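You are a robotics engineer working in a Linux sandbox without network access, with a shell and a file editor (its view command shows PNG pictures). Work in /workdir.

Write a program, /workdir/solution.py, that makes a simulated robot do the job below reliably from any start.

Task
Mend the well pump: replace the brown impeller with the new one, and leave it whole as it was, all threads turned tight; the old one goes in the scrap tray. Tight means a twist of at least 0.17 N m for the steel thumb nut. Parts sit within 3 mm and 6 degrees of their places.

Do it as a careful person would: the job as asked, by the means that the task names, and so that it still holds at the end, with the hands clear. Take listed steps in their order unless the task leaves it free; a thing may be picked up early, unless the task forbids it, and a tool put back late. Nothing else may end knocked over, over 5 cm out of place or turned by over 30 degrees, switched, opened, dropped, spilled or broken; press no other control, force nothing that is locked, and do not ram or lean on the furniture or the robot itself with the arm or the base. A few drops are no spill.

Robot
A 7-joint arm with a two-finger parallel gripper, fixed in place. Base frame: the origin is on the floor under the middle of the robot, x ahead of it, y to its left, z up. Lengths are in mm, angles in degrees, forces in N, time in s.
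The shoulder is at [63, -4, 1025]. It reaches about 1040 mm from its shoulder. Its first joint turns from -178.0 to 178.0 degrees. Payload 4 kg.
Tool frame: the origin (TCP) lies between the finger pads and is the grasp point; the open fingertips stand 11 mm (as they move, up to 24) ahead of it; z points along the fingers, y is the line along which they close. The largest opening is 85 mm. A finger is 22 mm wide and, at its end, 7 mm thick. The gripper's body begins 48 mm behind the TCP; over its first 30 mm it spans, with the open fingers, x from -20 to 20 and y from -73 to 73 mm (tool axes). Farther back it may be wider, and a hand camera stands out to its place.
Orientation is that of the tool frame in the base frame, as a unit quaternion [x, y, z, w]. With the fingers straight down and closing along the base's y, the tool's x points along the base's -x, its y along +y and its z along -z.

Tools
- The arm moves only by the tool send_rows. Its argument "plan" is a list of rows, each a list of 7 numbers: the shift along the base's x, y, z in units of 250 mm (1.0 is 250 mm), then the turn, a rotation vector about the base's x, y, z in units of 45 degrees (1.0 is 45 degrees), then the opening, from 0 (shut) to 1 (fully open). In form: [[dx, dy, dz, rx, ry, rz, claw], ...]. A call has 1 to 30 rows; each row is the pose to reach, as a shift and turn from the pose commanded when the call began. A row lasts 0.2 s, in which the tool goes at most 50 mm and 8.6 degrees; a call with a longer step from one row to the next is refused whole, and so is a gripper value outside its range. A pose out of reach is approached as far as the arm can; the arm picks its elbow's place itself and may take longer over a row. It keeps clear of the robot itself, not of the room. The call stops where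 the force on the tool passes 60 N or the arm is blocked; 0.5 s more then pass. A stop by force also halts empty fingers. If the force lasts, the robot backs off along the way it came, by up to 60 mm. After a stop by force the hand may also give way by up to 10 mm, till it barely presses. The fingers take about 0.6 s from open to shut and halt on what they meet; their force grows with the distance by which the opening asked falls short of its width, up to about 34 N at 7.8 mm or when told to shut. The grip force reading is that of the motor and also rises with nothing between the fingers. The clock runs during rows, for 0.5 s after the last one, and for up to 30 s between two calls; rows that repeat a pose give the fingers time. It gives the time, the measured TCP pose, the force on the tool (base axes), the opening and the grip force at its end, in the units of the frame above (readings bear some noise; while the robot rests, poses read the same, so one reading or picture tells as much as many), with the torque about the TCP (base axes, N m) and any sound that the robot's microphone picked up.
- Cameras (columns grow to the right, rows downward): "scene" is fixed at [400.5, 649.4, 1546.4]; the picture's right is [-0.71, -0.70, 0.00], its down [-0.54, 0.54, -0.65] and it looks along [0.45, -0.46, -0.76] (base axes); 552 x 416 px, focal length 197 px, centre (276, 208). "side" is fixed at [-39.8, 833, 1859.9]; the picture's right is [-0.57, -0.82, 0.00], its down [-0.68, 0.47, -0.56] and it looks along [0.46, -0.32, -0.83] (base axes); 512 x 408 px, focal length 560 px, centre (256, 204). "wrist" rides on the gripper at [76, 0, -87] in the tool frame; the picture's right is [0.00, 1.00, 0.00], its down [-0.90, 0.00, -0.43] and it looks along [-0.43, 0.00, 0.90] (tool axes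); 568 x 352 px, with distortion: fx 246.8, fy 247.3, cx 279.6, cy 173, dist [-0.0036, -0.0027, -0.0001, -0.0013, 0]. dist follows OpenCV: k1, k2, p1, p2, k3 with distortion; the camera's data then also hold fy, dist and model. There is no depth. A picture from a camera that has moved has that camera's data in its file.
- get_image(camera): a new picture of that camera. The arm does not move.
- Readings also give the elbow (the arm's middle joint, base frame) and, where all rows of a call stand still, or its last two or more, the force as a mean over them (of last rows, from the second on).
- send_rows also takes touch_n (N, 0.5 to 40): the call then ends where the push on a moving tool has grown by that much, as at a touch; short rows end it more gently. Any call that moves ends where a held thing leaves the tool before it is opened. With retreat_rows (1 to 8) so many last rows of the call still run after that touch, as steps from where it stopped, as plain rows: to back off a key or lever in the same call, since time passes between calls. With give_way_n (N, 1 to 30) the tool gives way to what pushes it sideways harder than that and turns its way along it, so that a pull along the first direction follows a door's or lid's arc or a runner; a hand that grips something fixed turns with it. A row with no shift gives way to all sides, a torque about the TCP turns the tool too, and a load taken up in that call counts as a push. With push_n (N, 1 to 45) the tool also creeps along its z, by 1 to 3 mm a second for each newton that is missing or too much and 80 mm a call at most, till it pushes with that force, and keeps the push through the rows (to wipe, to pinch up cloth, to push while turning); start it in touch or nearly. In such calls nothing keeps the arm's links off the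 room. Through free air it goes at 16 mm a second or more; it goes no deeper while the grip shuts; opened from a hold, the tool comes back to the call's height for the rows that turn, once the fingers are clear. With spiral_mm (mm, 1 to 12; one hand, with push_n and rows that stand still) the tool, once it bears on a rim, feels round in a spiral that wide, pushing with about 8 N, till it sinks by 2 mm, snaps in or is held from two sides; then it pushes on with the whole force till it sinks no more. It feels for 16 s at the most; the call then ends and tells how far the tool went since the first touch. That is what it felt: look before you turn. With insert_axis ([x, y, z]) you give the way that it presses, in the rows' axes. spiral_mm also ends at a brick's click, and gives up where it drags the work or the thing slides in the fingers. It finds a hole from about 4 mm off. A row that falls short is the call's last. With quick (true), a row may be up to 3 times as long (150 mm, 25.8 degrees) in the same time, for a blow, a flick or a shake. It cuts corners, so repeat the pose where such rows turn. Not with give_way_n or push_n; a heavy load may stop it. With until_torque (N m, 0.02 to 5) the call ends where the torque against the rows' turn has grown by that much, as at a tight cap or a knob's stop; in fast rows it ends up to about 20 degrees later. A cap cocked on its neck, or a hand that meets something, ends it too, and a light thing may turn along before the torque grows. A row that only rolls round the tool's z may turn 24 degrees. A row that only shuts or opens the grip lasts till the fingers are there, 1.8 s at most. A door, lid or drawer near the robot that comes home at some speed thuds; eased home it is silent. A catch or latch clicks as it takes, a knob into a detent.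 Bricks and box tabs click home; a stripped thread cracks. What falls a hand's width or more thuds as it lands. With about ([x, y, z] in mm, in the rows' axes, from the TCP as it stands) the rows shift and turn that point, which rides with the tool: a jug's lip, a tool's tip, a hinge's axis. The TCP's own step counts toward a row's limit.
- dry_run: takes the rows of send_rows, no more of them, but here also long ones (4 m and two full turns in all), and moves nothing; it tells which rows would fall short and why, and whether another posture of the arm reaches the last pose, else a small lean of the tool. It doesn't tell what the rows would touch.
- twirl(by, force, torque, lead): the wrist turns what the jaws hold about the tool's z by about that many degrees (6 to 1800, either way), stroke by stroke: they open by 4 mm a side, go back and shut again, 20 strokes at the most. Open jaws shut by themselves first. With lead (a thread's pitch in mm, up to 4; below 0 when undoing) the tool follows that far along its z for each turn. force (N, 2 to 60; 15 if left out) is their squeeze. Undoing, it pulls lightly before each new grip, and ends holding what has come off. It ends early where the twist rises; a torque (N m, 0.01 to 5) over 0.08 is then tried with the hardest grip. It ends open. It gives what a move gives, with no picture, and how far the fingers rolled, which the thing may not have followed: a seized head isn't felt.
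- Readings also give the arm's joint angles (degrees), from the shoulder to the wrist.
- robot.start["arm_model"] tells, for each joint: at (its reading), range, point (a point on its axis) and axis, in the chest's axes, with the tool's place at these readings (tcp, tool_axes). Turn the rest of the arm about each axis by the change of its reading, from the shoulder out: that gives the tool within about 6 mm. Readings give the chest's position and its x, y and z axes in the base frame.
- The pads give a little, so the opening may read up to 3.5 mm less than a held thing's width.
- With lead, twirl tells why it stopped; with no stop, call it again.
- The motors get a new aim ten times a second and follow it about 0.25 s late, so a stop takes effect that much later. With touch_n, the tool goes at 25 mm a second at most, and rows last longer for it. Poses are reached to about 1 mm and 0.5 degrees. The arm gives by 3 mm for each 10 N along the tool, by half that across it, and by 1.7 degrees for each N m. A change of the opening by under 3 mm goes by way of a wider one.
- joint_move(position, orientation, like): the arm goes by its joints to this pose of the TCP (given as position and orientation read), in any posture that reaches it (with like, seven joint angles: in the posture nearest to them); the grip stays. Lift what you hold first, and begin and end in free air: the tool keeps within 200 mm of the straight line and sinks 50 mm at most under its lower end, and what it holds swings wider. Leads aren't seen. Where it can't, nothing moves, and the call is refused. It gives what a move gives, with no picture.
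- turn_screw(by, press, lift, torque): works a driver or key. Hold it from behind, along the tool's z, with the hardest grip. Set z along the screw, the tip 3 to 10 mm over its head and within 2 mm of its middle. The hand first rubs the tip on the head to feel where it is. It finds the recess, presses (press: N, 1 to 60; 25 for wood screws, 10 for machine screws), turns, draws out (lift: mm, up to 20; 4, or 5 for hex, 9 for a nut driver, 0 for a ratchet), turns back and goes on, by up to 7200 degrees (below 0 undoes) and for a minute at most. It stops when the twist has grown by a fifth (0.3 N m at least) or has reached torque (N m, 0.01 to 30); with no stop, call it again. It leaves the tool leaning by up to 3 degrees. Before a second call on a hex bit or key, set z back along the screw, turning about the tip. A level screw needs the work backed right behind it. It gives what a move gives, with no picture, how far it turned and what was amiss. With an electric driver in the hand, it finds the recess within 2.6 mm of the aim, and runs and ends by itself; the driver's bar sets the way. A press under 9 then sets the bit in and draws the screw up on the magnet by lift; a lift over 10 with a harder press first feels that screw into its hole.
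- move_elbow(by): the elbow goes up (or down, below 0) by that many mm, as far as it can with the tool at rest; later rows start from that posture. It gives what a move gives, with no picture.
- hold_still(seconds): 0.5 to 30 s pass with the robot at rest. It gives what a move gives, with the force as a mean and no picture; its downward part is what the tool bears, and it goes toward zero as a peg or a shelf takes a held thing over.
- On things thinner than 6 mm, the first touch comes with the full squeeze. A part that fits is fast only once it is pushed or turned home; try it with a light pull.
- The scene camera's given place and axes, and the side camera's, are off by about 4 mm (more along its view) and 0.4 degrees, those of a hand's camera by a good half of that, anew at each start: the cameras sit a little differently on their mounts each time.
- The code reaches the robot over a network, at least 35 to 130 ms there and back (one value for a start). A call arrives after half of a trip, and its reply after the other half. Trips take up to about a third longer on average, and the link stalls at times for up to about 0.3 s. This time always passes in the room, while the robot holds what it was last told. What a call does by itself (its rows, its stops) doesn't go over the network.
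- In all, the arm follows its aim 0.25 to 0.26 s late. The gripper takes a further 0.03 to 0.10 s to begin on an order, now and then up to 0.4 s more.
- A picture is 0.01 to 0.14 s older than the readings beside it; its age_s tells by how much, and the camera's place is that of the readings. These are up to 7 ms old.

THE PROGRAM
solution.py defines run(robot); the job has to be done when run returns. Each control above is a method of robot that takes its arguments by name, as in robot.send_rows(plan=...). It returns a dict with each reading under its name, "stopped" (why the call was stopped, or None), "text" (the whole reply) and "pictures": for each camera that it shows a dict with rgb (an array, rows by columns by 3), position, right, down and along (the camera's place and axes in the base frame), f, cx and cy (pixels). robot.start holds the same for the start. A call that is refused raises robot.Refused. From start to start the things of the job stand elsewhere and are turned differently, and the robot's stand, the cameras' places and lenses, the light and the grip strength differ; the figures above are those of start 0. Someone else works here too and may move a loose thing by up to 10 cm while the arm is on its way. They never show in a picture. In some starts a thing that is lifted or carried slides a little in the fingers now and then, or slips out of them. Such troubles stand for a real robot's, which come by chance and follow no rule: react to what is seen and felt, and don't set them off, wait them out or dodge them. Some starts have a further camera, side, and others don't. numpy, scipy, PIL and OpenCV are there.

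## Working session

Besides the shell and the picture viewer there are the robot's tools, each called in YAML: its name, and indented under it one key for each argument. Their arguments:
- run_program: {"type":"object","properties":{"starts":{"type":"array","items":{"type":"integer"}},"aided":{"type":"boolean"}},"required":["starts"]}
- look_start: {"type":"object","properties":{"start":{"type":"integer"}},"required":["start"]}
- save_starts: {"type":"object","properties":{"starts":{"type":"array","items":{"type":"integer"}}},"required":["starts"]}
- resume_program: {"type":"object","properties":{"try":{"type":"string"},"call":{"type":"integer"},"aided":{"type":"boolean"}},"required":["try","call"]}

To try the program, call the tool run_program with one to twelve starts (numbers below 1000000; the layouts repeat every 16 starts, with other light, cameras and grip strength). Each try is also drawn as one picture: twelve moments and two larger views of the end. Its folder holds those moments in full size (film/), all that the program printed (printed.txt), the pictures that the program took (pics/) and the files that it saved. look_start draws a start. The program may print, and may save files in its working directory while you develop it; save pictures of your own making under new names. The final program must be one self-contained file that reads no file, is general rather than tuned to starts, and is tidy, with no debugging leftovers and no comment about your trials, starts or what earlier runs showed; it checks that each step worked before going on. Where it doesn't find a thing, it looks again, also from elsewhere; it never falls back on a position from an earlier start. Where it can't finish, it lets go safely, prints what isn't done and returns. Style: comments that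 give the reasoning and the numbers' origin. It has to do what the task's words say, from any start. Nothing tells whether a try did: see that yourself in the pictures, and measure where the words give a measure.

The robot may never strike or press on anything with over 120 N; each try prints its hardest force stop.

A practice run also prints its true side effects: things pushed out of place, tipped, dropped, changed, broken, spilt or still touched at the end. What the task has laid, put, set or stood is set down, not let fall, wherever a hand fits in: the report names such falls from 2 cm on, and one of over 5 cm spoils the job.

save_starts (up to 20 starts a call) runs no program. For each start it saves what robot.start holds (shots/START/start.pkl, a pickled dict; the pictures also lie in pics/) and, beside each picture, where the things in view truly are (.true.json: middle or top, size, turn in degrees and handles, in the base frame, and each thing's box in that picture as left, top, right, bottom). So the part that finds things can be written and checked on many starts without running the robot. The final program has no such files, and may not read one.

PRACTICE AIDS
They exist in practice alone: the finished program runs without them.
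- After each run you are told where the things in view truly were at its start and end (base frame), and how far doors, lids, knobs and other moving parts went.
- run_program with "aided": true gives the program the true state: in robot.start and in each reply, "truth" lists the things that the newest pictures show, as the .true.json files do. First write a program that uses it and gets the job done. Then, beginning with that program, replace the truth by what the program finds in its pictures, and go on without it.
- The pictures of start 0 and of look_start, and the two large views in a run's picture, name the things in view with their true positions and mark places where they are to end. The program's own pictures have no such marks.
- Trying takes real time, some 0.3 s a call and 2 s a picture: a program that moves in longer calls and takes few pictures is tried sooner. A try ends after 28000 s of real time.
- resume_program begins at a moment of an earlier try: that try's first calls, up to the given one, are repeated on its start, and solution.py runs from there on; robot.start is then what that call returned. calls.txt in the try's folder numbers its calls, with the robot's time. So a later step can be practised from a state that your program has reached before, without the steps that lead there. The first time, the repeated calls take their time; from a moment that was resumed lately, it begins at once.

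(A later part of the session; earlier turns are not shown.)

```bash
cd /workdir && cat src/z_dev.py dev/t.py dev/ev.sh dev/lg.sh; sed -n 290,310p src/h_job.py
```

```text
# ======== development logging (not part of the final program)
import pickle, sys, time, traceback
np.set_printoptions(suppress=True, precision=2, linewidth=250)
def _log(*a): print(*a, file=open('log.txt', 'a'))
def _stack():
    f, names = sys._getframe(2), []
    while f:
        if isinstance(f.f_locals.get('self'), (Job, Hand)) and not f.f_code.co_name.startswith(('_', '<')): names.append(f.f_code.co_name)
        f = f.f_back
    return [n for n in names[::-1] if n not in ('run', 'strip', 'carry')]
_SKIP = ('time', 'position', 'orientation', 'ft_', 'opening', 'grip_force', 'joint angles', 'elbow', 'chest', 'joints allow', 'truth', 'stopped', 'mean force', 'stops so far')
class _Robot:
    def __init__(s, r): s.r, s.start, s.Refused, s.n, s.calls, s.now = r, r.start, r.Refused, 0, 0, r.start
    fate, rng = {}, None
    def inject(s, job, st, kw):
        part, hand = job.hand.load, job.hand
        if s.rng is None: s.rng = np.random.default_rng(int(np.asarray(s.start['pictures']['wrist']['rgb']).sum()) + int(100 * _P))
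        if not part or part.pose or 'travel' not in st or 'fetch' in st: return
        key = (id(part), 'lower_onto' in st)
        if key not in s.fate: s.fate[key] = [s.rng.integers(0, 2) if s.rng.random() < _P else -1]
        plan = [list(x) for x in kw['plan']]; wide = min((hand.opening + 14) / 85, 1)
        if _MODE == 'drop':
            if len(plan) < 4: return
            s.fate[key][0] -= 1
            if s.fate[key][0] != -1: return
            k = s.rng.integers(1, len(plan) - 1); plan = plan[:k + 2]
            for row in plan[k:]: row[6] = wide
            s.r.send_rows(plan=plan); s.calls += 1
        else:
            if s.fate[key][0] < 0 or 'set_down' not in st or 'scrap' in st: return
            s.fate[key][0] = -1; angle = s.rng.uniform(45, 95); y = hand.pose.turn.apply([0, 1, 0])
            way = [[0, 0, 0, *(y * angle * t / 45), 0] for t in np.linspace(0, 1, 14)[1:]]
            drop = max(0, hand.pose.place[2] - job.bench.z - 130) / 250
            s.r.send_rows(plan=[[0, 0, -drop * t, *w[3:]] for t, w in zip(np.linspace(0, 1, 14)[1:], way)])
            s.r.send_rows(plan=[[0, 0, 0, 0, 0, 0, 1]] * 3)
            s.r.send_rows(plan=[[0, 0, drop * t, *(-np.array(w[3:6])), 1] for t, w in zip(np.linspace(0, 1, 14)[1:], way)]); s.calls += 3
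        r = dict(s.r.send_rows(plan=[[0, 0, 0, 0, 0, 0, 0]])); r['stopped'] = 'injected'
        _log('  == INJECT', part.name, 'pump-rel', job.bench.pump.inverse()(r['position']))
        return r
    def __getattr__(s, name):
        def call(**kw):
            st = _stack(); job = _Robot.job
            r = (name == 'send_rows' and _MODE in ('drop', 'tumble') and s.inject(job, st, kw)) or getattr(s.r, name)(**kw); s.calls += 1
            if name == 'get_image':
                d = dict(r); d['arm'] = {k: v for k, v in s.now.items() if k not in ('pictures', 'truth')}; d['mount'] = job.hand.mount.copy(); d['stack'] = st
                pq = lambda p: None if p is None else (p.place, p.turn.as_quat())
                if job.bench:
                    d['pump'] = pq(job.bench.pump); d['top'] = np.packbits(job.bench.top); d['lumps'] = np.packbits(job.bench.lumps)
                    d['things'] = [(t.name, t.colour, pq(t.pose), pq(t.seat), pq(t.held), t is job.hand.load) for t in job.bench.things]
                f, part = sys._getframe(1), None
                while f and part is None: part = f.f_locals.get('part'); f = f.f_back
                d['part'] = job.bench.things.index(part) if job.bench and part in job.bench.things else None
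                tag = [n for n in st if n not in ('look',)]
                fn = f"{s.n:03d}_{tag[-1] if tag else ''}_{part.name.replace(' ', '') if part else ''}.pkl"; s.n += 1
                pickle.dump(d, open(fn, 'wb')); _log(f'#{s.calls} PIC', fn)
                s.truth = r.get('truth') or []
            else:
                s.now = r; t = Pose(r['position'], Rotation.from_quat(r['orientation']))
                _log(f'#{s.calls}', '>'.join(st[:-1] if name == 'send_rows' else st), f"t{r['time']:.0f}", r['position'], f"y{facing(t):.1f} l{180 - t.tilt:.1f}", 'F', r['ft_force'], 'Tz', r['ft_torque'][2], 'op', r['opening'],
                     {k: v for k, v in kw.items() if k != 'plan'} or '', (r['stopped'] or '').split('; the comm')[0])
                if 'stops so far' in r['text'] and r['text'].split('stops so far')[1][:40] != getattr(_Robot, 'hard', ''): _Robot.hard = r['text'].split('stops so far')[1][:40]; _log('  !! HARD', _Robot.hard.split(chr(10))[0])
                for x in r['text'].split('\n'):
                    if not x.startswith(_SKIP): _log('    |', x)
            return r
        return call
def _short(x):
    if isinstance(x, Pose): return f'P({x.place} yaw {x.yaw:.1f} tilt {x.tilt:.1f})'
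    if isinstance(x, (tuple, list)): return '(' + ', '.join(_short(i) for i in x) + ')'
    if isinstance(x, (float, np.floating)): return f'{x:.2f}'
    if isinstance(x, Part): return x.name
    return '' if isinstance(x, View) else str(x)
def _trace(owner, name):
    fn = owner[name] if isinstance(owner, dict) else getattr(owner, name)
    def g(*a, **k):
        parts = [x for x in a if isinstance(x, Part)] or ([a[0].part] if isinstance(a[0], Room) else [])
        before = parts[0].held if parts else None
        caller = sys._getframe(1).f_code.co_name
        t0 = time.process_time()
        try: r = fn(*a, **k)
        except Exception as e:
            _log('  !!', name, _short(parts), repr(e)); raise
        if (name == 'check' and caller == 'take_stock' and r[0] >= LIKELY) or (name == 'lying' and caller != 'sightings'): return r
        t0 = time.process_time() - t0
        if name == 'seek':
            part = parts[0]; mid = part.pose(part.shape.middle)
            T = [t for t in getattr(a[0].robot, 'truth', []) if 'centre' in t and part.name.split()[-1] in t['name']]
            t = min(T, key=lambda t: length(t['centre'] - mid)) if T else None
            _log('  == SEEK', part.name, 'pump-rel', a[0].bench.pump.inverse()(mid), f'tilt {part.pose.tilt:.0f}', t and ('err', t['centre'] - mid, 'true tilt', t['tilt'])); return r
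        _log('  ==', name, _short(parts), '->', _short(r), *(['was', _short(before)] if name == 'in_hand' else []), f'[{t0:.0f}s]' if t0 > 2 else '', caller if name in ('check', 'find') else '')
        return r
    if isinstance(owner, dict): owner[name] = g
    else: setattr(owner, name, g)
for _n in ('spot_pump', 'calibrate'): _trace(globals(), _n)
for _n in ('grip', 'set_down', 'lower_onto', 'tighten', 'pulls_free', 'seek', 'touch', 'refit', 'screw_on', 'scrap'): _trace(Job, _n)
for _n in ('find', 'check', 'lying', 'perched', 'in_hand'): _trace(Bench, _n)
for _n in ('parking', 'any_grip'): _trace(Room, _n)
_init, _run = Job.__init__, run
def _init2(self, robot): _Robot.job = self; _init(self, robot)
Job.__init__ = _init2
def run(robot):
    try: _run(_Robot(robot))
    except Exception: print(traceback.format_exc()[-900:]); _log(traceback.format_exc())

_park, _stance = Job.park, stance
def _anti(part, held, opening):
    down = hand_down(np.zeros(3), 0).turn
    def option(turn):
        tool = part.shape.resting(turn * held.turn, np.zeros(3)) * held.inverse(); drop = max(0, -lowest(tool, opening))
        return 180 - (tool * held).tilt + 3 * drop, tool.shifted((drop + 0.01) * UP)
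    return min((option(down * spin(0, a, 0)) for a in range(-45, 61, 5)), key=lambda o: o[0])
def _park2(self, part):
    global stance
    r = _park(self, part)
    if _MODE == 'flip' and sys._getframe(1).f_code.co_name == '<lambda>' and part.name in _P and part is not self.nuts[0]:
        for lie in range(_P[part.name]):
            _log('  == LIE', lie)
            if part.shape is HEAD:
                stance = _anti
                plain = Room(self.bench, part).plain_grip()
                goal, width = (plain, part.width) if plain else Room(self.bench, part).any_grip()
            else:
                part.pose = part.pose * Pose(part.shape.height * UP, spin(180, 0, 0))
                goal, width = Room(self.bench, part).any_grip()
            self.travel(goal * Pose(-HOVER * UP), width + GAPE)
            if self.grip(part, part.pose, goal, width): _park(self, part)
            stance = _stance
        _log('  == TRUE')
        self.carry(part, lambda part: _park(self, part))
        if part.name == list(_P)[-1]: raise Failed('end of test')
    return r
Job.park = _park2

_pushed = set()
def _unless(fn):
    return lambda self: None if _MODE == 'push' and id(self.part) not in _pushed else fn(self)
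Room.plain_grip, Room.any_grip = _unless(Room.plain_grip), _unless(Room.any_grip)
_push = Job.push
def _push2(self, part, start, shift):
    _pushed.add(id(part)); _log('  == PUSH', part.name, part.pose(part.shape.middle), 'from', start.place, 'by', shift)
    return _push(self, part, start, shift)
Job.push = _push2
import sys,glob,pickle,time,json,numpy as np,cv2
from scipy.spatial.transform import Rotation
for _f in sorted(glob.glob('/workdir/src/[a-y]_*.py')): exec(compile(open(_f).read(),_f,'exec'))
np.set_printoptions(suppress=True,precision=2,linewidth=200)
def ld(f,mount=np.zeros(6)):
    r=pickle.load(open(f,'rb')); a=r.get('arm'); p=r['pictures']['wrist']
    if a: tool=Pose(a['position'],Rotation.from_quat(a['orientation'])); op=a['opening']
    else: tool=None; op=85
    v=View(p,mount,tool,op); v.truth=r.get('truth'); v.raw=p['rgb']; v.arm=a; v.file=f
    if tool is None:
        c=Pose([76,0,-87],Rotation.from_matrix(np.array([[0,1,0],[-.9,0,-.43],[-.43,0,.9]]).T)); v.tool=v.told*c.inverse()
    return v
def truth(k):
    T={}
    for f in glob.glob(f'/workdir/shots/{k%16}/pics/*.true.json'):
        j=json.load(open(f)); j=j if isinstance(j,list) else j.get('things',j.get('truth'))
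        for t in j: T.setdefault(t['name'],t)
    return T
def sheet(ims,cols=4,out='/tmp/m.png'):
    ims=list(ims)
    while len(ims)%cols: ims.append(ims[0]*0)
    cv2.imwrite(out,np.vstack([np.hstack(ims[i:i+cols]) for i in range(0,len(ims),cols)])[...,::-1])
def crop(v,items,half=70,size=320,label='',at=None):
    if at is None: at=items[0][1]([0,0,items[0][0].height/2])
    c=v.pixels(at); s=size/(2*half)
    M=np.array([[-s,0,size/2+s*c[0]],[0,-s,size/2+s*c[1]]])
    im=cv2.warpAffine(v.raw,M,(size,size),flags=cv2.INTER_CUBIC)
    for shape,pose in items:
        pts,n=v.outline(shape,pose); sh=v.shows(pts)
        for p,ok in zip(v.pixels(pts)@M[:,:2].T+M[:,2],sh):
            x,y=int(round(p[0])),int(round(p[1]))
            if 0<=x<size and 0<=y<size: im[y:y+2,x:x+2]=(0,255,0) if ok else (255,0,255)
    cv2.putText(im,label,(3,12),0,.4,(255,255,0)); return im
def unq(x): return None if x is None else Pose(x[0],Rotation.from_quat(x[1]))
SH={'nut':NUT,'head':HEAD,'sleeve':SLEEVE,'diffuser':DIFFUSER,'impeller':IMPELLER,'new impeller':IMPELLER,'scrap tray':TRAY}
class _Rb: pass
def state(f):
    """view, bench, part as they were when the picture was taken"""
    r=pickle.load(open(f,'rb')); v=ld(f,r['mount']); v.stack=r['stack']
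    if 'pump' not in r: return v,None,None
    rb=_Rb(); rb.start=pickle.load(open('/workdir/shots/0/start.pkl','rb')); H=Hand(rb); H.now=r['arm']; H.aim=H.pose
    B=Bench(unq(r['pump']),H); B.top=np.unpackbits(r['top'])[:B.top.size].reshape(B.top.shape)>0
    B.things=[]
    if 'lumps' in r: B.lumps=np.unpackbits(r['lumps'])[:B.top.size].reshape(B.top.shape)>0
    for n,c,p,s,h,l in r['things']:
        t=Part(n,SH[n],unq(s),c); t.laid_out=n=='scrap tray' or (n=='new impeller' and s is None); t.pose=unq(p); t.held=unq(h); B.things.append(t)
        if t.pose and t.seat and length(t.pose.place-t.seat.place)<1e-6: t.pose=t.seat
        if l: H.load=t; t.gripped=H.opening
        if n=='scrap tray': B.tray=t
    part=None if r['part'] is None else B.things[r['part']]
    B.things.sort(key=lambda t:t is not B.tray); v.cover(B.skins(part)); return v,B,part
def nearest_truth(v,place,key=''):
    T=[t for t in v.truth or [] if 'centre' in t and key in t['name']]
    return min(T,key=lambda t:length(np.array(t['centre'])-place)) if T else None
#!/bin/sh
# ev.sh run [pattern]: the eventful lines of a log
awk '/^#/{n=$1} /^  (==|!!)|thud|left the|Traceback|Error/{print n, $0}' /workdir/runs/$1/log.txt | grep -vE "${2:-pulls_free|spot_pump|calibrate|genexpr|parking|in_hand|True|touch|check .*(confirm|refit)}" | sed 's/  */ /g; s/array//; s/\.[0-9][0-9]* *\]/]/g' | cut -c1-${3:-150}
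#!/bin/sh
# lg.sh run from to : compact log between call numbers
awk -v a=$2 -v b=$3 '/^#/{n=substr($1,2)+0} n>=a&&n<=b' /workdir/runs/$1/log.txt | sed "s/stopped in row/STOP/; s/: the force on the tool changed by as much as was asked/ touch/; s/: the torque grew by the amount asked/ torque/; s/{'touch_n': \([0-9]*\)}/tn\1/; s/{'until_torque': \([0-9.]*\)}/ut\1/; s/>move / /; s/>fly / /; s/, /,/g; s/  *$//" | cut -c1-${4:-170}
        hand = self.hand
        held = hand.pose.inverse() * pose
        square = Rotation.align_vectors([held.axis * [1, 0, 1]], [held.axis])[0]
        held = held.turned(square, fingertip(hand.opening) * UP)
        part.held, part.gripped, hand.load = held.shifted([0, -held.place[1], 0]), hand.opening, part

    def grip(self, part, pose, goal, width):
        """Go in along the fingers and shut them on the part. Tells whether they have it."""
        hand = self.hand
        hand.fingers(width + GAPE)
        if hand.creep(goal, (10, 4, 0), -goal.axis) or length(hand.pose.place - goal.place) < 2.5:
            hand.fingers(0)
            if abs(hand.opening - width + 1) < 4:
                self.hold(part, pose)
                part.pose, part.laid_out = None, False
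                return True
            hand.fingers(width + GAPE)
        hand.move(goal * Pose(-HOVER * UP), step=12)
        return False

    def let_go(self, part, pose):
```

```bash
cd /workdir && sh dev/ev.sh 029_start4002 'pulls_free|spot_pump|calibrate|genexpr|parking|touch' 170 | tail -70
```

```text
#644 == check (diffuser) -> (0.63, P([273.47 455.62 720] yaw 104.4 tilt 0.0)) confirm
#647 == check (diffuser) -> (0.58, P([274.77 453.08 720] yaw 104.4 tilt 0.0)) confirm
#652 == grip (diffuser) -> True 
#656 == in_hand (diffuser) -> P([-0.29 0. 25] yaw 5.2 tilt 180.0) was P([-0.29 0. 25] yaw 5.2 tilt 180.0) 
#667 == in_hand (diffuser) -> P([-0.29 0. 25] yaw 5.2 tilt 180.0) was P([-0.29 0. 25] yaw 5.2 tilt 180.0) 
#678 == in_hand (diffuser) -> P([-0.29 -0. 25] yaw 5.2 tilt 180.0) was P([-0.29 0. 25] yaw 5.2 tilt 180.0) 
#688 == in_hand (diffuser) -> P([-0.29 -0. 25] yaw 5.2 tilt 180.0) was P([-0.29 -0. 25] yaw 5.2 tilt 180.0) 
#693 == set_down (diffuser) -> True 
#693 == lower_onto (diffuser) -> False [4s] 
#693 == refit (diffuser) -> False [4s] 
#697 == check (diffuser) -> (0.62, P([272.33 455.71 720] yaw 104.4 tilt 0.0)) confirm
#700 == check (diffuser) -> (0.58, P([273.35 452.35 720] yaw 104.4 tilt 0.0)) confirm
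#705 == grip (diffuser) -> True 
#709 == in_hand (diffuser) -> P([-0.26 0. 26] yaw 5.1 tilt 179.9) was P([-0.26 0. 26] yaw 5.1 tilt 179.9) 
#720 == in_hand (diffuser) -> P([-0.26 0. 26] yaw 5.1 tilt 179.9) was P([-0.26 0. 26] yaw 5.1 tilt 179.9) 
#731 == in_hand (diffuser) -> P([-0.26 0. 26] yaw 5.1 tilt 179.9) was P([-0.26 0. 26] yaw 5.1 tilt 179.9) 
#741 == in_hand (diffuser) -> P([-0.26 0. 26] yaw 5.1 tilt 179.9) was P([-0.26 0. 26] yaw 5.1 tilt 179.9) 
#746 == set_down (diffuser) -> True 
#746 == lower_onto (diffuser) -> False [4s] 
#746 == refit (diffuser) -> False [4s] 
#749 == check (diffuser) -> (0.63, P([273.39 455.33 720] yaw 104.5 tilt 0.0)) confirm
#752 == check (diffuser) -> (0.57, P([274.26 451.78 720] yaw 104.5 tilt 0.0)) confirm
#757 == grip (diffuser) -> True 
#761 == in_hand (diffuser) -> P([-0.33 0. 26] yaw 5.1 tilt 179.9) was P([-0.33 0. 26] yaw 5.1 tilt 179.9) 
#772 == in_hand (diffuser) -> P([-0.33 -0. 26] yaw 5.1 tilt 179.9) was P([-0.33 0. 26] yaw 5.1 tilt 179.9) 
#783 == in_hand (diffuser) -> P([-0.33 0. 26] yaw 5.1 tilt 179.9) was P([-0.33 -0. 26] yaw 5.1 tilt 179.9) 
#793 == in_hand (diffuser) -> P([-0.33 0. 26] yaw 5.1 tilt 179.9) was P([-0.33 0. 26] yaw 5.1 tilt 179.9) 
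#798 == set_down (diffuser) -> True 
#798 == lower_onto (diffuser) -> False [4s] 
#798 == refit (diffuser) -> False [4s] 
#801 == check (diffuser) -> (0.62, P([270.98 453.36 720] yaw 104.5 tilt 0.0)) confirm
#804 == check (diffuser) -> (0.58, P([272.33 450.36 720] yaw 104.5 tilt 0.0)) confirm
#809 == grip (diffuser) -> True 
#813 == in_hand (diffuser) -> P([ 0.48 0. 25] yaw 5.0 tilt 179.8) was P([ 0.48 0. 25] yaw 5.0 tilt 179.8) 
#824 == in_hand (diffuser) -> P([ 0.48 0. 25] yaw 5.0 tilt 179.8) was P([ 0.48 0. 25] yaw 5.0 tilt 179.8) 
#835 == in_hand (diffuser) -> P([ 0.48 0. 25] yaw 5.0 tilt 179.8) was P([ 0.48 0. 25] yaw 5.0 tilt 179.8) 
#845 == in_hand (diffuser) -> P([ 0.48 0. 25] yaw 5.0 tilt 179.8) was P([ 0.48 0. 25] yaw 5.0 tilt 179.8) 
#851 == set_down (diffuser) -> True 
#851 == lower_onto (diffuser) -> False [4s] 
#851 == refit (diffuser) -> False [4s] 
#855 == check (diffuser) -> (0.62, P([272.96 455.81 720] yaw 104.6 tilt 0.0)) confirm
#858 == check (diffuser) -> (0.58, P([274.25 452.68 720] yaw 104.6 tilt 0.0)) confirm
#863 == grip (diffuser) -> True 
#867 == in_hand (diffuser) -> P([ 0. 0. 25] yaw 5.0 tilt 179.9) was P([ 0. 0. 25] yaw 5.0 tilt 179.9) 
#878 == in_hand (diffuser) -> P([ 0. 0. 25] yaw 5.0 tilt 179.9) was P([ 0. 0. 25] yaw 5.0 tilt 179.9) 
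#889 == in_hand (diffuser) -> P([ 0. -0. 25] yaw 5.0 tilt 179.9) was P([ 0. 0. 25] yaw 5.0 tilt 179.9) 
#899 == in_hand (diffuser) -> P([ 0. -0. 25] yaw 5.0 tilt 179.9) was P([ 0. -0. 25] yaw 5.0 tilt 179.9) 
#904 == set_down (diffuser) -> True 
#904 == lower_onto (diffuser) -> False [4s] 
#904 == refit (diffuser) -> False [4s] 
#907 == check (diffuser) -> (0.63, P([272.46 454.67 720] yaw 104.4 tilt 0.0)) confirm
#910 == check (diffuser) -> (0.57, P([273.82 452. 720] yaw 104.4 tilt 0.0)) confirm
#915 == grip (diffuser) -> True 
#919 == in_hand (diffuser) -> P([-0.24 0. 26] yaw 5.0 tilt 179.9) was P([-0.24 0. 26] yaw 5.0 tilt 179.9) 
#930 == in_hand (diffuser) -> P([-0.24 0. 26] yaw 5.0 tilt 179.9) was P([-0.24 0. 26] yaw 5.0 tilt 179.9) 
#941 == in_hand (diffuser) -> P([-0.24 0. 26] yaw 5.0 tilt 179.9) was P([-0.24 0. 26] yaw 5.0 tilt 179.9) 
#951 == in_hand (diffuser) -> P([-0.24 0. 26] yaw 5.0 tilt 179.9) was P([-0.24 0. 26] yaw 5.0 tilt 179.9) 
#956 == set_down (diffuser) -> True 
#956 == lower_onto (diffuser) -> False [3s] 
#956 == refit (diffuser) -> False [3s] 
#959 == check (diffuser) -> (0.61, P([271.99 454.19 720] yaw 104.9 tilt 0.0)) confirm
#962 == check (diffuser) -> (0.58, P([272.95 451.03 720] yaw 104.9 tilt 0.0)) confirm
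#967 == grip (diffuser) -> True 
#971 == in_hand (diffuser) -> P([ 0.02 0. 26] yaw 5.0 tilt 179.8) was P([ 0.02 0. 26] yaw 5.0 tilt 179.8) 
#982 == in_hand (diffuser) -> P([ 0.02 0. 26] yaw 5.0 tilt 179.8) was P([ 0.02 0. 26] yaw 5.0 tilt 179.8) 
#993 == in_hand (diffuser) -> P([ 0.02 0. 26] yaw 5.0 tilt 179.8) was P([ 0.02 0. 26] yaw 5.0 tilt 179.8) 
#1004 == in_hand (diffuser) -> P([ 0.02 0. 26] yaw 5.0 tilt 179.8) was P([ 0.02 0. 26] yaw 5.0 tilt 179.8) 
#1010 == set_down (diffuser) -> True 
#1010 == lower_onto (diffuser) -> False [3s] 
#1010 == refit (diffuser) -> False [3s] 
```

```bash
cd /workdir && sh dev/ev.sh 029_start4002 'pulls_free|spot_pump|calibrate|genexpr|parking|touch' 190 | grep -n -i diffuser | head -50; sh dev/lg.sh 029_start4002 652 693 150
```

```text
28:#241 == grip (diffuser) -> True 
29:#242 == INJECT diffuser pump-rel [-124.73 28.5 189]
30:#257 == lying (diffuser) -> (0.65, P([515.47 189.24 737] yaw 180.0 tilt 180.0)) 
31:#257 == SEEK diffuser pump-rel [-220.96 66.31 8] tilt 180 ('err', ([ 0.53, -0.24, 0. ]), 'true tilt', 180)
32:#259 == check (diffuser) -> (0.66, P([515.09 189.23 737] yaw 180.0 tilt 180.0)) confirm
33:#259 == any_grip (diffuser) -> (P([521.56 195.7 744] yaw 45.0 tilt 150.0), 46) 
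34:#265 == check (diffuser) -> (0.66, P([514.9 188.63 737] yaw 180.0 tilt 180.0)) confirm
35:#270 == grip (diffuser) -> True 
36:#274 == in_hand (diffuser) -> P([-4.93 0. 11] yaw -130.8 tilt 29.8) was P([-4.93 0. 11] yaw -130.8 tilt 29.8) 
37:#297 == lying (diffuser) -> (0.62, P([600.83 113.77 742] yaw -90.0 tilt 90.0)) 
38:#297 == SEEK diffuser pump-rel [-340.56 66.07 22] tilt 90 ('err', ([-0.26, 0.11, 0]), 'true tilt', 90)
39:#297 == set_down (diffuser) -> True [4s] 
40:#299 == check (diffuser) -> (0.73, P([600.88 114.06 742] yaw -90.0 tilt 90.0)) confirm
41:#299 == any_grip (diffuser) -> (P([601.07 116.82 756] yaw -94.0 tilt 140.0), 46) [4s] 
42:#307 == check (diffuser) -> (0.67, P([600.31 113.75 742] yaw -90.0 tilt 90.0)) confirm
43:#312 == grip (diffuser) -> True 
44:#316 == in_hand (diffuser) -> P([-7.24 0. 12] yaw 179.5 tilt 50.0) was P([-7.24 0. 12] yaw 179.5 tilt 50.0) 
45:#338 == perched (diffuser) -> (0.31, P([404.89 392.05 813] yaw 135.0 tilt 2.0)) [11s] 
46:#352 == lying (diffuser) -> (0.58, P([471.03 457.7 742] yaw -9.5 tilt 90.0)) 
47:#352 == SEEK diffuser pump-rel [ -8.29 -94.88 22] tilt 90 ('err', ([0.08, 0.42, 0]), 'true tilt', 90)
48:#352 == set_down (diffuser) -> True [17s] 
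49:#355 == check (diffuser) -> (0.51, P([471.15 457.68 742] yaw -9.5 tilt 90.0)) confirm
50:#355 == any_grip (diffuser) -> (P([489.84 447.72 756] yaw -28.0 tilt 150.0), 46) [4s] 
51:#362 == check (diffuser) -> (0.62, P([470.16 458.4 742] yaw -9.5 tilt 90.0)) confirm
52:#367 == grip (diffuser) -> True 
53:#371 == in_hand (diffuser) -> P([-11.09 -0. 22] yaw 0.4 tilt 120.2) was P([-11.09 0. 22] yaw 0.4 tilt 120.2) 
54:#380 == set_down (diffuser) -> True 
55:#384 == check (diffuser) -> (0.54, P([583.24 93.59 720] yaw -95.2 tilt 0.0)) confirm
56:#384 == any_grip (diffuser) -> (P([581.69 102.6 744] yaw -80.2 tilt 150.0), 46) [2s] 
57:#390 == check (diffuser) -> (0.39, P([586.32 92.18 720] yaw -95.2 tilt 0.0)) confirm
58:#395 == grip (diffuser) -> True 
59:#399 == in_hand (diffuser) -> P([-4.03 0. 26] yaw 17.4 tilt 149.7) was P([-4.03 0. 26] yaw 17.4 tilt 149.7) 
60:#407 == set_down (diffuser) -> True 
61:#411 == check (diffuser) -> (0.51, P([488.79 467.5 720] yaw 107.3 tilt 0.0)) confirm
62:#414 == check (diffuser) -> (0.47, P([489.91 464.26 720] yaw 107.3 tilt 0.0)) confirm
63:#419 == grip (diffuser) -> True 
64:#422 == in_hand (diffuser) -> P([-0.15 0. 26] yaw 15.3 tilt 180.0) was P([-0.15 0. 26] yaw 15.3 tilt 180.0) 
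65:#427 == set_down (diffuser) -> True 
82:#486 == check (diffuser) -> (0.52, P([491.61 261.94 720] yaw 31.0 tilt 0.0)) confirm
83:#489 == check (diffuser) -> (0.46, P([489.26 259.89 720] yaw 31.0 tilt 0.0)) confirm
84:#494 == grip (diffuser) -> True 
85:#498 == in_hand (diffuser) -> P([ 0.28 0. 25] yaw 5.1 tilt 179.9) was P([ 0.28 0. 25] yaw 5.1 tilt 179.9) 
86:#509 == in_hand (diffuser) -> P([ 0.28 0. 25] yaw 5.1 tilt 179.9) was P([ 0.28 0. 25] yaw 5.1 tilt 179.9) 
87:#520 == in_hand (diffuser) -> P([ 0.28 0. 25] yaw 5.1 tilt 179.9) was P([ 0.28 0. 25] yaw 5.1 tilt 179.9) 
88:#530 == in_hand (diffuser) -> P([ 0.28 0. 25] yaw 5.1 tilt 179.9) was P([ 0.28 0. 25] yaw 5.1 tilt 179.9) 
89:#536 == set_down (diffuser) -> True 
90:#536 == lower_onto (diffuser) -> False [4s] 
91:#536 == refit (diffuser) -> False [4s] 
92:#540 == check (diffuser) -> (0.62, P([272.42 455.89 720] yaw 104.3 tilt 0.0)) confirm
93:#543 == check (diffuser) -> (0.57, P([273.33 453.13 720] yaw 104.3 tilt 0.0)) confirm
#652 fetch>grip>fingers t1404 [274.8,453.4,746.0] y-70.4 l0.0 F [-0.1,-1.0,0.0] Tz -0.03 op 46.0
  == grip (diffuser) -> True
#653 refit>lower_onto>travel>rise t1407 [274.8,453.4,910.1] y-70.4 l0.0 F [0.4,-0.1,-0.2] Tz -0.04 op 46.0
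#654 refit>lower_onto>travel t1409 [404.8,392.8,910.2] y-74.9 l0.3 F [0.1,0.2,0.3] Tz 0.04 op 46.0
#655 refit>lower_onto>travel t1410 [404.9,393.1,887.7] y-74.9 l0.3 F [-0.5,-0.1,-0.2] Tz -0.02 op 46.0
#656 PIC 092_check_hold_diffuser.pkl
  == in_hand (diffuser) -> P([-0.29  0.   25.89] yaw 5.2 tilt 180.0) was P([-0.29  0.   25.89] yaw 5.2 tilt 180.0)
#657 refit>lower_onto>creep t1412 [405.3,392.4,879.5] y-74.9 l0.3 F [-0.3,-0.4,-0.1] Tz 0.02 op 46.0 tn8
#658 refit>lower_onto>creep t1413 [405.8,392.9,864.5] y-74.9 l0.1 F [0.0,-0.7,0.0] Tz 0.04 op 46.0 tn8
#659 refit>lower_onto>creep t1414 [406.1,392.1,860.5] y-74.9 l0.3 F [0.0,0.6,-1.7] Tz -0.03 op 46.0 tn8
#660 refit>lower_onto>creep t1415 [406.3,392.1,858.3] y-74.9 l0.1 F [0.0,0.0,-0.3] Tz 0.0 op 46.0 tn8
#661 refit>lower_onto t1417 [406.5,392.8,847.0] y-74.8 l0.2 F [0.0,-0.7,0.7] Tz -0.02 op 46.0 tn10 STOP 8 touch
#662 refit>lower_onto t1434 [407.6,391.5,846.9] y-76.6 l0.5 F [2.0,0.2,7.3] Tz 0.02 op 46.0 {'push_n': 10,'spiral_mm': 4}
    | the tool went since the first touch: [1.0,-1.2,-0.1]
#663 refit>lower_onto>rise t1436 [406.5,391.5,846.9] y-76.6 l0.6 F [-0.3,0.8,0.0] Tz 0.02 op 46.0 tn10 STOP 4 touch
#664 refit>lower_onto>travel>rise t1437 [405.1,390.5,909.7] y-76.6 l0.1 F [-0.4,0.5,-0.4] Tz 0.03 op 46.0
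#665 refit>lower_onto>travel t1438 [405.1,391.5,909.2] y-74.7 l0.8 F [-0.2,0.7,-0.8] Tz -0.02 op 46.0
#666 refit>lower_onto>travel t1439 [405.2,391.4,888.0] y-74.7 l0.6 F [0.4,0.7,0.6] Tz 0.01 op 46.0
#667 PIC 093_check_hold_diffuser.pkl
  == in_hand (diffuser) -> P([-0.29  0.   25.89] yaw 5.2 tilt 180.0) was P([-0.29  0.   25.89] yaw 5.2 tilt 180.0)
#668 refit>lower_onto>creep t1441 [406.1,391.4,878.5] y-74.7 l0.6 F [-0.3,-0.7,0.3] Tz 0.0 op 46.0 tn8
#669 refit>lower_onto>creep t1442 [405.2,392.3,865.1] y-74.7 l0.6 F [0.9,-0.7,0.2] Tz 0.0 op 46.0 tn8
#670 refit>lower_onto>creep t1443 [405.2,391.8,860.8] y-74.7 l0.0 F [-0.3,0.0,-0.1] Tz -0.01 op 46.0 tn8
#671 refit>lower_onto>creep t1443 [405.6,392.1,857.8] y-75.2 l0.0 F [0.6,-0.4,-0.5] Tz 0.04 op 46.0 tn8
#672 refit>lower_onto t1446 [406.7,392.8,847.1] y-75.2 l0.2 F [-0.6,0.3,0.9] Tz 0.01 op 46.0 tn10 STOP 7 touch
#673 refit>lower_onto t1463 [407.3,391.5,846.8] y-76.9 l0.5 F [2.6,1.2,5.0] Tz -0.04 op 46.0 {'push_n': 10,'spiral_mm': 4}
    | the tool went since the first touch: [0.9,-1.3,-0.2]
#674 refit>lower_onto>rise t1464 [406.1,391.4,847.0] y-76.9 l0.2 F [0.6,1.2,0.0] Tz 0.0 op 46.0 tn10 STOP 4 touch
#675 refit>lower_onto>travel>rise t1466 [405.0,390.4,909.2] y-77.0 l0.1 F [0.8,0.7,0.1] Tz -0.01 op 46.0
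#676 refit>lower_onto>travel t1466 [405.3,391.5,909.1] y-75.0 l0.4 F [-0.5,0.4,0.0] Tz -0.01 op 46.0
#677 refit>lower_onto>travel t1468 [405.2,392.3,886.8] y-75.0 l0.4 F [0.2,0.1,-0.6] Tz 0.02 op 46.0
#678 PIC 094_check_hold_diffuser.pkl
  == in_hand (diffuser) -> P([-0.29 -0.   25.89] yaw 5.2 tilt 180.0) was P([-0.29  0.   25.89] yaw 5.2 tilt 180.0)
#679 refit>lower_onto>creep t1469 [405.2,391.8,878.3] y-75.0 l0.4 F [0.3,0.2,-0.8] Tz -0.01 op 46.0 tn8
#680 refit>lower_onto>creep t1470 [405.1,392.0,864.7] y-74.6 l0.2 F [-0.5,-0.5,0.7] Tz -0.02 op 46.0 tn8
#681 refit>lower_onto>creep t1471 [405.3,392.3,860.7] y-75.1 l0.4 F [-0.4,-0.1,-1.0] Tz 0.0 op 46.0 tn8
#682 refit>lower_onto>creep t1472 [405.7,393.0,858.4] y-75.0 l0.1 F [0.4,-0.8,0.3] Tz -0.01 op 46.0 tn8
#683 refit>lower_onto t1474 [406.5,393.2,847.2] y-75.0 l0.2 F [-0.5,-1.2,1.0] Tz -0.02 op 46.0 tn10 STOP 7 touch
#684 refit>lower_onto t1491 [406.4,391.4,846.8] y-75.3 l0.7 F [2.4,5.2,6.0] Tz 0.03 op 46.0 {'push_n': 10,'spiral_mm': 4}
    | the tool went since the first touch: [-0.2,-1.9,-0.2]
#685 refit>lower_onto>rise t1493 [406.1,391.5,846.8] y-75.3 l0.7 F [-0.4,-0.2,0.5] Tz 0.03 op 46.0 tn10 STOP 4 touch
  == parking (diffuser) -> P([273.9  452.58 746.  ] yaw 109.7 tilt 180.0)
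#686 refit>lower_onto>park>travel>rise t1495 [407.0,391.4,909.2] y-75.3 l0.8 F [-0.3,0.7,-1.1] Tz 0.06 op 46.0
#687 refit>lower_onto>park>travel t1497 [274.6,451.9,909.1] y-70.4 l0.3 F [-0.3,0.6,-1.0] Tz -0.01 op 46.0
#688 PIC 095_check_hold_diffuser.pkl
  == in_hand (diffuser) -> P([-0.29 -0.   25.89] yaw 5.2 tilt 180.0) was P([-0.29 -0.   25.89] yaw 5.2 tilt 180.0)
  == parking (diffuser) -> P([273.9  452.58 746.  ] yaw 109.7 tilt 180.0)
#689 refit>lower_onto>park>set_down>travel t1500 [274.7,451.9,909.0] y-70.4 l0.3 F [-0.9,0.2,0.5] Tz 0.01 op 46.0
#690 refit>lower_onto>park>set_down>travel t1502 [274.2,452.4,770.0] y-70.4 l0.3 F [0.0,-0.2,-0.9] Tz 0.01 op 46.0
#691 refit>lower_onto>park>set_down t1504 [274.1,453.3,746.0] y-70.4 l0.3 F [0.2,-0.1,-0.1] Tz -0.03 op 46.0 tn4 STOP 11 touch
#692 refit>lower_onto>park>set_down>let_go>fingers t1505 [274.0,453.2,746.0] y-70.4 l0.3 F [-0.4,0.0,-0.9] Tz 0.02 op 59.4
#693 refit>lower_onto>park>set_down>let_go t1507 [274.3,451.7,791.7] y-70.4 l0.3 F [1.3,-1.2,-0.9] Tz -0.03 op 59.4
  == set_down (diffuser) -> True
  == lower_onto (diffuser) -> False [4s]
  == refit (diffuser) -> False [4s]
```

```bash
cd /workdir && cat src/b_shapes.py | sed -n 60,122p; cat src/g_plan.py
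```

```text
        self.radius = max(p.section if p.round else length(p.section[0]) for p in prisms)
        line = np.arange(-self.radius, self.radius + 1, 2.5)
        points = np.stack(np.meshgrid(line, line, np.arange(self.height, 0, -3)), -1).reshape(-1, 3)
        self.cloud = points[np.abs(self.distance(points) + 1) < 1.6]  # points all over its skin
        self.rims = np.vstack([p.edges(1e3 * UP, 6)[0] for p in prisms if not p.cut])
        self.middle = self.height / 2 * UP

    def distance(self, points):
        solid = np.min([p.distance(points) for p in self.prisms if not p.cut], 0)
        return np.max([solid] + [-p.distance(points) for p in self.prisms if p.cut], 0)

    def resting(self, turn, place):
        """The pose, turned like this, on level ground with the middle over a place on that ground."""
        return Pose(place - [*turn.apply(self.middle)[:2], turn.apply(self.rims)[:, 2].min()], turn)

    def outline(self, eye):
        """Points on the edges that show from eye (in the shape's axes), and the edges' ways."""
        gap = 1.2 + self.radius / 25
        starts, ends = (np.vstack(x) for x in zip(*(p.edges(eye, gap) for p in self.prisms)))
        points, ways = (starts + ends) / 2, ends - starts
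        ways /= np.linalg.norm(ways, axis=1)[:, None]
        sight = (eye - points) / np.linalg.norm(eye - points, axis=1)[:, None]
        shows, ray = np.ones(len(points), bool), points + sight
        for _ in range(16):  # toward the eye, each step as long as there is surely air
            air = self.distance(ray)
            shows &= air > -0.3
            ray += sight * np.maximum(air, 1.8)[:, None]
        # A true edge has both matter and air next to it.
        around = self.distance(points[:, None] + 0.6 * (np.indices((2, 2, 2)).reshape(3, 8).T * 2 - 1))
        shows &= (around.min(1) < 0) & (around.max(1) > 0)
        return points[shows], ways[shows]


# The sizes are those of this type of pump, measured in close pictures and between the fingers.
ROD_SPAN = 52       # of each tie rod from the pump's axis
ROD_TOP = 143.5     # this and the next heights are over the table
SHAFT_TOP = 120
NUT_SEAT, HEAD_SEAT, SLEEVE_SEAT, DIFFUSER_SEAT, IMPELLER_SEAT = 132, 111, 44, 56, 57
STAGE, STAGES = 18, 3
PLATE = (170, 90, 10)
TRAY_SIZE, TRAY_FLOOR = (119, 99), 4

TRAY = Shape(Prism(oblong(*TRAY_SIZE), 0, 28), Prism(oblong(114, 94), TRAY_FLOOR, 28, cut='top'))
BASE = Shape(Prism(oblong(*PLATE[:2]), 0, PLATE[2]), Prism(30, 0, DIFFUSER_SEAT), Prism(4.6, 0, SHAFT_TOP),
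             Prism(oblong(128, 24), 0, 20), *(Prism(3, 0, ROD_TOP, u) for u in (-ROD_SPAN, ROD_SPAN)))
SCREW = Shape(Prism(4.3, 0, 2.4))
SCREWS = [(u, v, PLATE[2]) for u in (-72, 72) for v in (-32, 32)]
NUT = Shape(Prism(7, 0, 4), Prism(11.3, 4, 15), Prism(3.2, 0, 15, cut='through'))
SPOUT = Shape(Prism(13, 0, 1), Prism(9, 0, 1, cut='through'))
HEAD = Shape(Prism(24, 0, 11), Prism(28, 11, 21), Prism(oblong(128, 24), 13, 21),
             Prism(hexagon(32), 21, 35), Prism(13, 35, 55), Prism(9, 0, 55, cut='through'),
             *(Prism(4, 13, 21, u, cut='through') for u in (-ROD_SPAN, ROD_SPAN)))
SLEEVE = Shape(Prism(26.6, 0, 77.8), Prism(24.3, 0, 77.8, cut='through'))
DIFFUSER = Shape(Prism(22.7, 0, 17.8), Prism(8.6, 0, 17.8, cut='through'), Prism(21, 0, 14.8, cut='bottom'))
IMPELLER = Shape(Prism(19, 0, 8), Prism(8, 8, 18), Prism(hexagon(8.6), 0, 18, cut='through'))
HUB = Shape(Prism(8, 0, 10), Prism(hexagon(8.6), 0, 10, cut='through'))


def fingertip(opening):
    """How far the fingertips stand ahead of the TCP; they swing on 57 mm links."""
    return float(np.interp(opening, [0, 24, 38, 54, 70, 85], [24, 24, 22.6, 20, 16, 10.6]))


# ---------------------------------------------------------------- where the hand has room

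def grounded(part, held, opening, turn):
    """The tool's pose, turned like this, that brings the held part down at the origin; and how far
    the part has yet to drop if the fingers reach the ground first."""
    tool = part.shape.resting(turn * held.turn, np.zeros(3)) * held.inverse()
    drop = max(0, -lowest(tool, opening))
    return tool.shifted((drop + 0.01) * UP), drop


def stance(part, held, opening):
    """(cost, tool pose) that sets a part, held like this, on the ground at the origin: upright if
    the hand can lean so far, or else in the rest that is next best. What is let go between two
    rests rocks, and from 25 degrees off it may well fall over."""
    down = hand_down(np.zeros(3), 0).turn
    turns = [Rotation.align_vectors([UP], [(down * held.turn).apply(UP)])[0] * down]
    turns += [down * spin(0, angle, 0) for angle in range(-45, 61, 5)]

    def option(turn):
        tool, drop = grounded(part, held, opening, turn)
        cost = min(rest + 3.6 * abs((tool * held).tilt - rest) for rest, _ in Part.RESTS[part.shape])
        return cost + 8 * drop + 1e3 * (lean(tool) > 60.5), tool

    return min(map(option, turns), key=lambda one: one[0])


class Room:
    """Chooses grips and places for one part, by how near the hand comes to everything else."""

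    def __init__(self, bench, part):
        self.bench, self.hand, self.grid, self.part = bench, bench.hand, bench.grid, part
        self.solids = [(shape, pose.inverse()) for shape, pose in bench.solids(part)]
        unknown = bench.unknown()  # how far off it is, at every 20 mm of height
        self.off_unknown = np.array([bench.grid.away(unknown > height) for height in range(0, 500, 20)])
        self.off_lumps = bench.grid.away(bench.lumps)

    def crowding(self, tool, opening, held=None):
        """The cost of going to this pose and back: 0 in the open, about 100 at 3 mm from something,
        and endless if the hand, or the part that it holds, would touch it or can't get there."""
        hover = tool * Pose(-HOVER * UP)
        if lowest(tool, opening) < self.bench.z or not all(map(self.hand.reaches, (tool, hover.shifted(80 * UP)))):
            return math.inf
        balls = hand_balls(opening)
        if held:  # the points of its rims, lifted off the ground on which it is to stand
            rims = tool.inverse()((tool * held)(self.part.shape.rims[::3]) + 8 * UP)
            balls = np.vstack([balls, np.c_[rims, np.full(len(rims), 0.5)]])
        way = [tool, tool * Pose(-HOVER / 2 * UP)]
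        way += [pose.shifted(up * UP) for up in (20, 50, 90) for pose in (tool, hover)]
        centres, radii = np.array([pose(balls[:, :3]) for pose in way]), balls[:, 3]
        cells, heights = self.grid.cells(centres), centres[..., 2] - self.bench.z
        gaps = np.min([shape.distance(into(centres)) for shape, into in self.solids], 0) - radii
        storeys = np.clip((heights - radii) // 20, 0, len(self.off_unknown) - 1).astype(int)
        gaps = np.minimum(gaps, self.off_unknown[(storeys, *cells)] - radii)
        if gaps.min() < 0.5:
            return math.inf
        # A lump may be a false one, and is taken to be as high as the small parts are.
        gaps = np.minimum(gaps, np.maximum(np.maximum(self.off_lumps[cells], heights - 25) - radii, 0))
        near = 5 * radii * np.exp(-gaps / 6) + 0.3 * np.maximum(radii - self.off_unknown[0][cells], 0)
        swing = self.bench.overswing(hover)
        return near.sum(1).max() + (40 * swing if swing < 8 else math.inf)

    def effort(self, tool):
        """A small cost for turning the last joint there."""
        return 0.1 * abs(self.hand.twist(tool) - self.hand.twist(self.hand.aim))

    def plain_grip(self):
        """The tool's pose for the plain grip on the part, or None. If there is room, it is the grip
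        in which the part was put down, so that it goes back into the pump the way round it was."""
        part, pose = self.part, self.part.pose
        if pose.tilt > 8:
            return None
        same = part.held and part.shape is not NUT
        first = facing(pose * part.held.inverse()) if same else 0
        flats = {HEAD: 180, IMPELLER: 60}.get(part.shape)
        yaws = pose.yaw + 90 + np.arange(0, 360, flats) if flats else first + np.arange(0, 360, 10)
        tools = [hand_down(pose([0, 0, part.hold - 20]) + 20 * UP, yaw) for yaw in yaws]
        costs = [0.5 * abs(wrap(facing(tool) - first)) if same else self.effort(tool) for tool in tools]
        return cheapest(zip(costs, tools), lambda tool: self.crowding(tool, part.width + GAPE))

    def any_grip(self):
        """(tool pose, width) of a grip by a waist, from whichever side there is room, that lets the
        part be set down most nearly upright; or None. The fingers always close across the part's axis."""
        part, shape = self.part, self.part.shape
        poses = [part.pose] + [part.pose * Pose(shape.height * UP, spin(180, 0, 0))] * (shape is SLEEVE)  # ends alike
        options = []
        for pose, roll, angle in itertools.product(poses, range(0, 360, 15), range(-180, 180, 10)):
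            if shape is not HEAD:  # a round part has no roll of its own; start from a level closing line
                roll += heading(pose.turn.inv().apply(UP))
            turn = hand_down(np.zeros(3), roll).turn * spin(0, angle, 0)
            tool = pose * Pose(np.zeros(3), turn)
            askew = abs(90 - between(tool.turn.apply([0, 1, 0]), UP))
            if lean(tool) < 61 and askew < 35:
                cost = max(0, angle - 60, -40 - angle) + 0.3 * lean(tool) + 0.2 * min(abs(angle), 60) + 0.7 * askew
                # The waist lies so deep between the pads, and so far off their middle.
                options += [(cost + 2 * (14 - depth) + 2 * abs(aside), (pose, turn, angle, waist, depth, aside))
                            for waist in part.waists for depth in (3, 6, 10, 14) for aside in (-7, -3.5, 0, 3.5, 7)]

        def grip(option):
            _, turn, _, (height, width), depth, aside = option
            return Pose(height * UP, turn) * Pose([aside, 0, depth - fingertip(width)]), width

        def surcharge(option):
            (own, width), pose, angle = grip(option), option[0], option[2]
            if lowest(pose * own, width) < self.bench.z:
                return math.inf
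            # The pads must touch the part at that waist, and nothing wider, even if they are a little off.
            balls, misses = hand_balls(width), np.array([[0, 0, 0], [4, 0, 3.5], [-4, 0, 3.5]])
            gaps = shape.distance(own(balls[:, :3] + misses[:, None])) - balls[:, 3]
            if gaps.min() < -1.5 or gaps[0].min() > 1:
                return math.inf
            cost = self.crowding(pose * own, width + GAPE)
            if math.isfinite(cost):
                cost = 0.3 * cost + max(0, stance(part, own.inverse(), width)[0] - max(0, angle - 60, -40 - angle))
            return cost

        option = cheapest(options, surcharge)
        if option is None:
            return None
        part.pose = option[0]
        own, width = grip(option)
        return part.pose * own, width

    def stroke(self):
        """(tool pose, shift) in which the shut fingertips push the part toward the open."""
        bench, grid, part, balls = self.bench, self.grid, self.part, hand_balls(0)
        skin, into = part.pose(part.shape.cloud), part.pose.inverse()
        middle = np.array([*skin.mean(0)[:2], skin[:, 2].min() + fingertip(0)])
        free = np.minimum(grid.away(~bench.table() | (bench.stands(part) > PLATE[2] + 4)), 90)

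        def gap(tool):
            return (part.shape.distance(into(tool(balls[:, :3]))) - balls[:, 3]).min()

        def surcharge(option):
            tool, shift = option
            if min(gap(tool.shifted(up * UP)) for up in (0, 15, 30)) < 3 or gap(tool.shifted(shift / 3)) > 0:
                return math.inf
            return 0.3 * max(self.crowding(tool.shifted(t * shift), 0) for t in (0, 0.5, 1))

        options = []
        for way, far in itertools.product(range(0, 360, 30), (36, 60)):
            shift = far * level(way)
            swept = np.vstack([skin + t * shift + 2 * UP for t in (0.5, 1)])
            if min(shape.distance(own(swept)).min() for shape, own in self.solids) > 0:
                # The more squarely it is pushed, the less it spins away.
                options += [(2 * abs(aside) - 3 * free[grid.cells(middle + shift)],
                             (hand_down(middle + upright(up * UP, way)([-back, aside, 0]), way + yaw), shift))
                            for back in range(10, 81, 7) for aside in range(-40, 41, 10) for up in (4, 14)
                            for yaw in range(0, 360, 45)]
        option = cheapest(options, surcharge)
        if option is None:
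            raise Failed(f'the hand has no room to get at the {part.name}')
        return option

    def awkwardness(self, pose):
        """The cost of leaving the part like this. To stand it up from its side, the hand must come
        from where its top points, leaning by about 50 degrees."""
        if not 25 < pose.tilt < 155:
            return 0
        opening, turn = self.part.width + GAPE, spin(heading(pose.axis) * UP) * spin(0, 50, 0)
        tools = [Pose(pose(self.part.shape.middle), turn) * hand_down(np.zeros(3), yaw) for yaw in (0, 180)]
        tools = [tool.shifted(max(0, self.bench.z + 1 - lowest(tool, opening)) * UP) for tool in tools]
        return min([200] + [0.3 * self.crowding(tool, opening) for tool in tools])

    def putting(self, places, costs, leans=(0,), for_good=True):
        """The tool's pose that sets the held part down at one of these places, or None.
        By leaning outward, the hand reaches farther."""
        part, hand = self.part, self.hand
        _, tool = stance(part, part.held, part.gripped)
        # The arm leans the hand best to its side, so a part that needs that is turned to suit.
        sideways, now = (tool * part.held).tilt + lean(tool) > 20, hand.twist(hand.aim)
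        options = [(cost + 5 * out + 0.2 * abs(abs(twist) - 90 if sideways else twist - now), (place, twist, out))
                   for place, cost in zip(places, costs) for twist in range(-135, 136, 30) for out in leans]

        def goal(place, twist, out):
            turn = spin(hand.bearing(place) * UP) * spin(0, -out, 0) * spin((180 + twist) * UP) * tool.turn
            return grounded(part, part.held, part.gripped, turn)[0].shifted(place)

        def surcharge(option):
            tool = goal(*option)
            cost = self.crowding(tool, part.gripped + GAPE, part.held)
            return cost if for_good or math.isinf(cost) else cost + self.awkwardness(tool * part.held)

        chosen = cheapest(options, surcharge)
        return chosen and goal(*chosen)

    def parking(self, keep_clear):
        """The same for a free place on the table: near the pump, but not near the table's edge, where
        a part that slips would be lost, nor near the places where the hand still has to work."""
        bench, grid, shape = self.bench, self.grid, self.part.shape
        tall = shape.height > 40
        free = grid.away(~bench.top | (bench.stands(self.part) > 0) | bench.lumps) - min(shape.radius, 28)
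        cost = (grid.off(bench.pump.place) + 6 * np.maximum(26 - free, 0)
                + (1 + tall) * np.maximum(190 - grid.away(bench.air()), 0)
                + 2 * np.maximum(grid.off(self.hand.shoulder) - 630, 0))
        for place in keep_clear:
            cost += 4 * np.maximum((130 if tall else 90) - grid.off(place), 0)
        # Nor should the way there lead over the open sleeve, into which a part could fall.
        for place in [pose.place for solid, pose in bench.solids(self.part) if solid is SLEEVE]:
            if length((place - bench.pump.place)[:2]) > 50:
                seen = upright(place, heading(place - bench.pump.place)).inverse()(grid.at(0))
                cost += 3 * (seen[..., 0] > 0) * np.maximum(50 - np.abs(seen[..., 1]), 0)
        fits = (free > 5)[::3, ::3]
        goal = self.putting(grid.at(bench.z)[::3, ::3][fits], cost[::3, ::3][fits], for_good=False)
        if goal is None:
            raise Failed(f'there is no room on the table for the {self.part.name}')
        return goal
```

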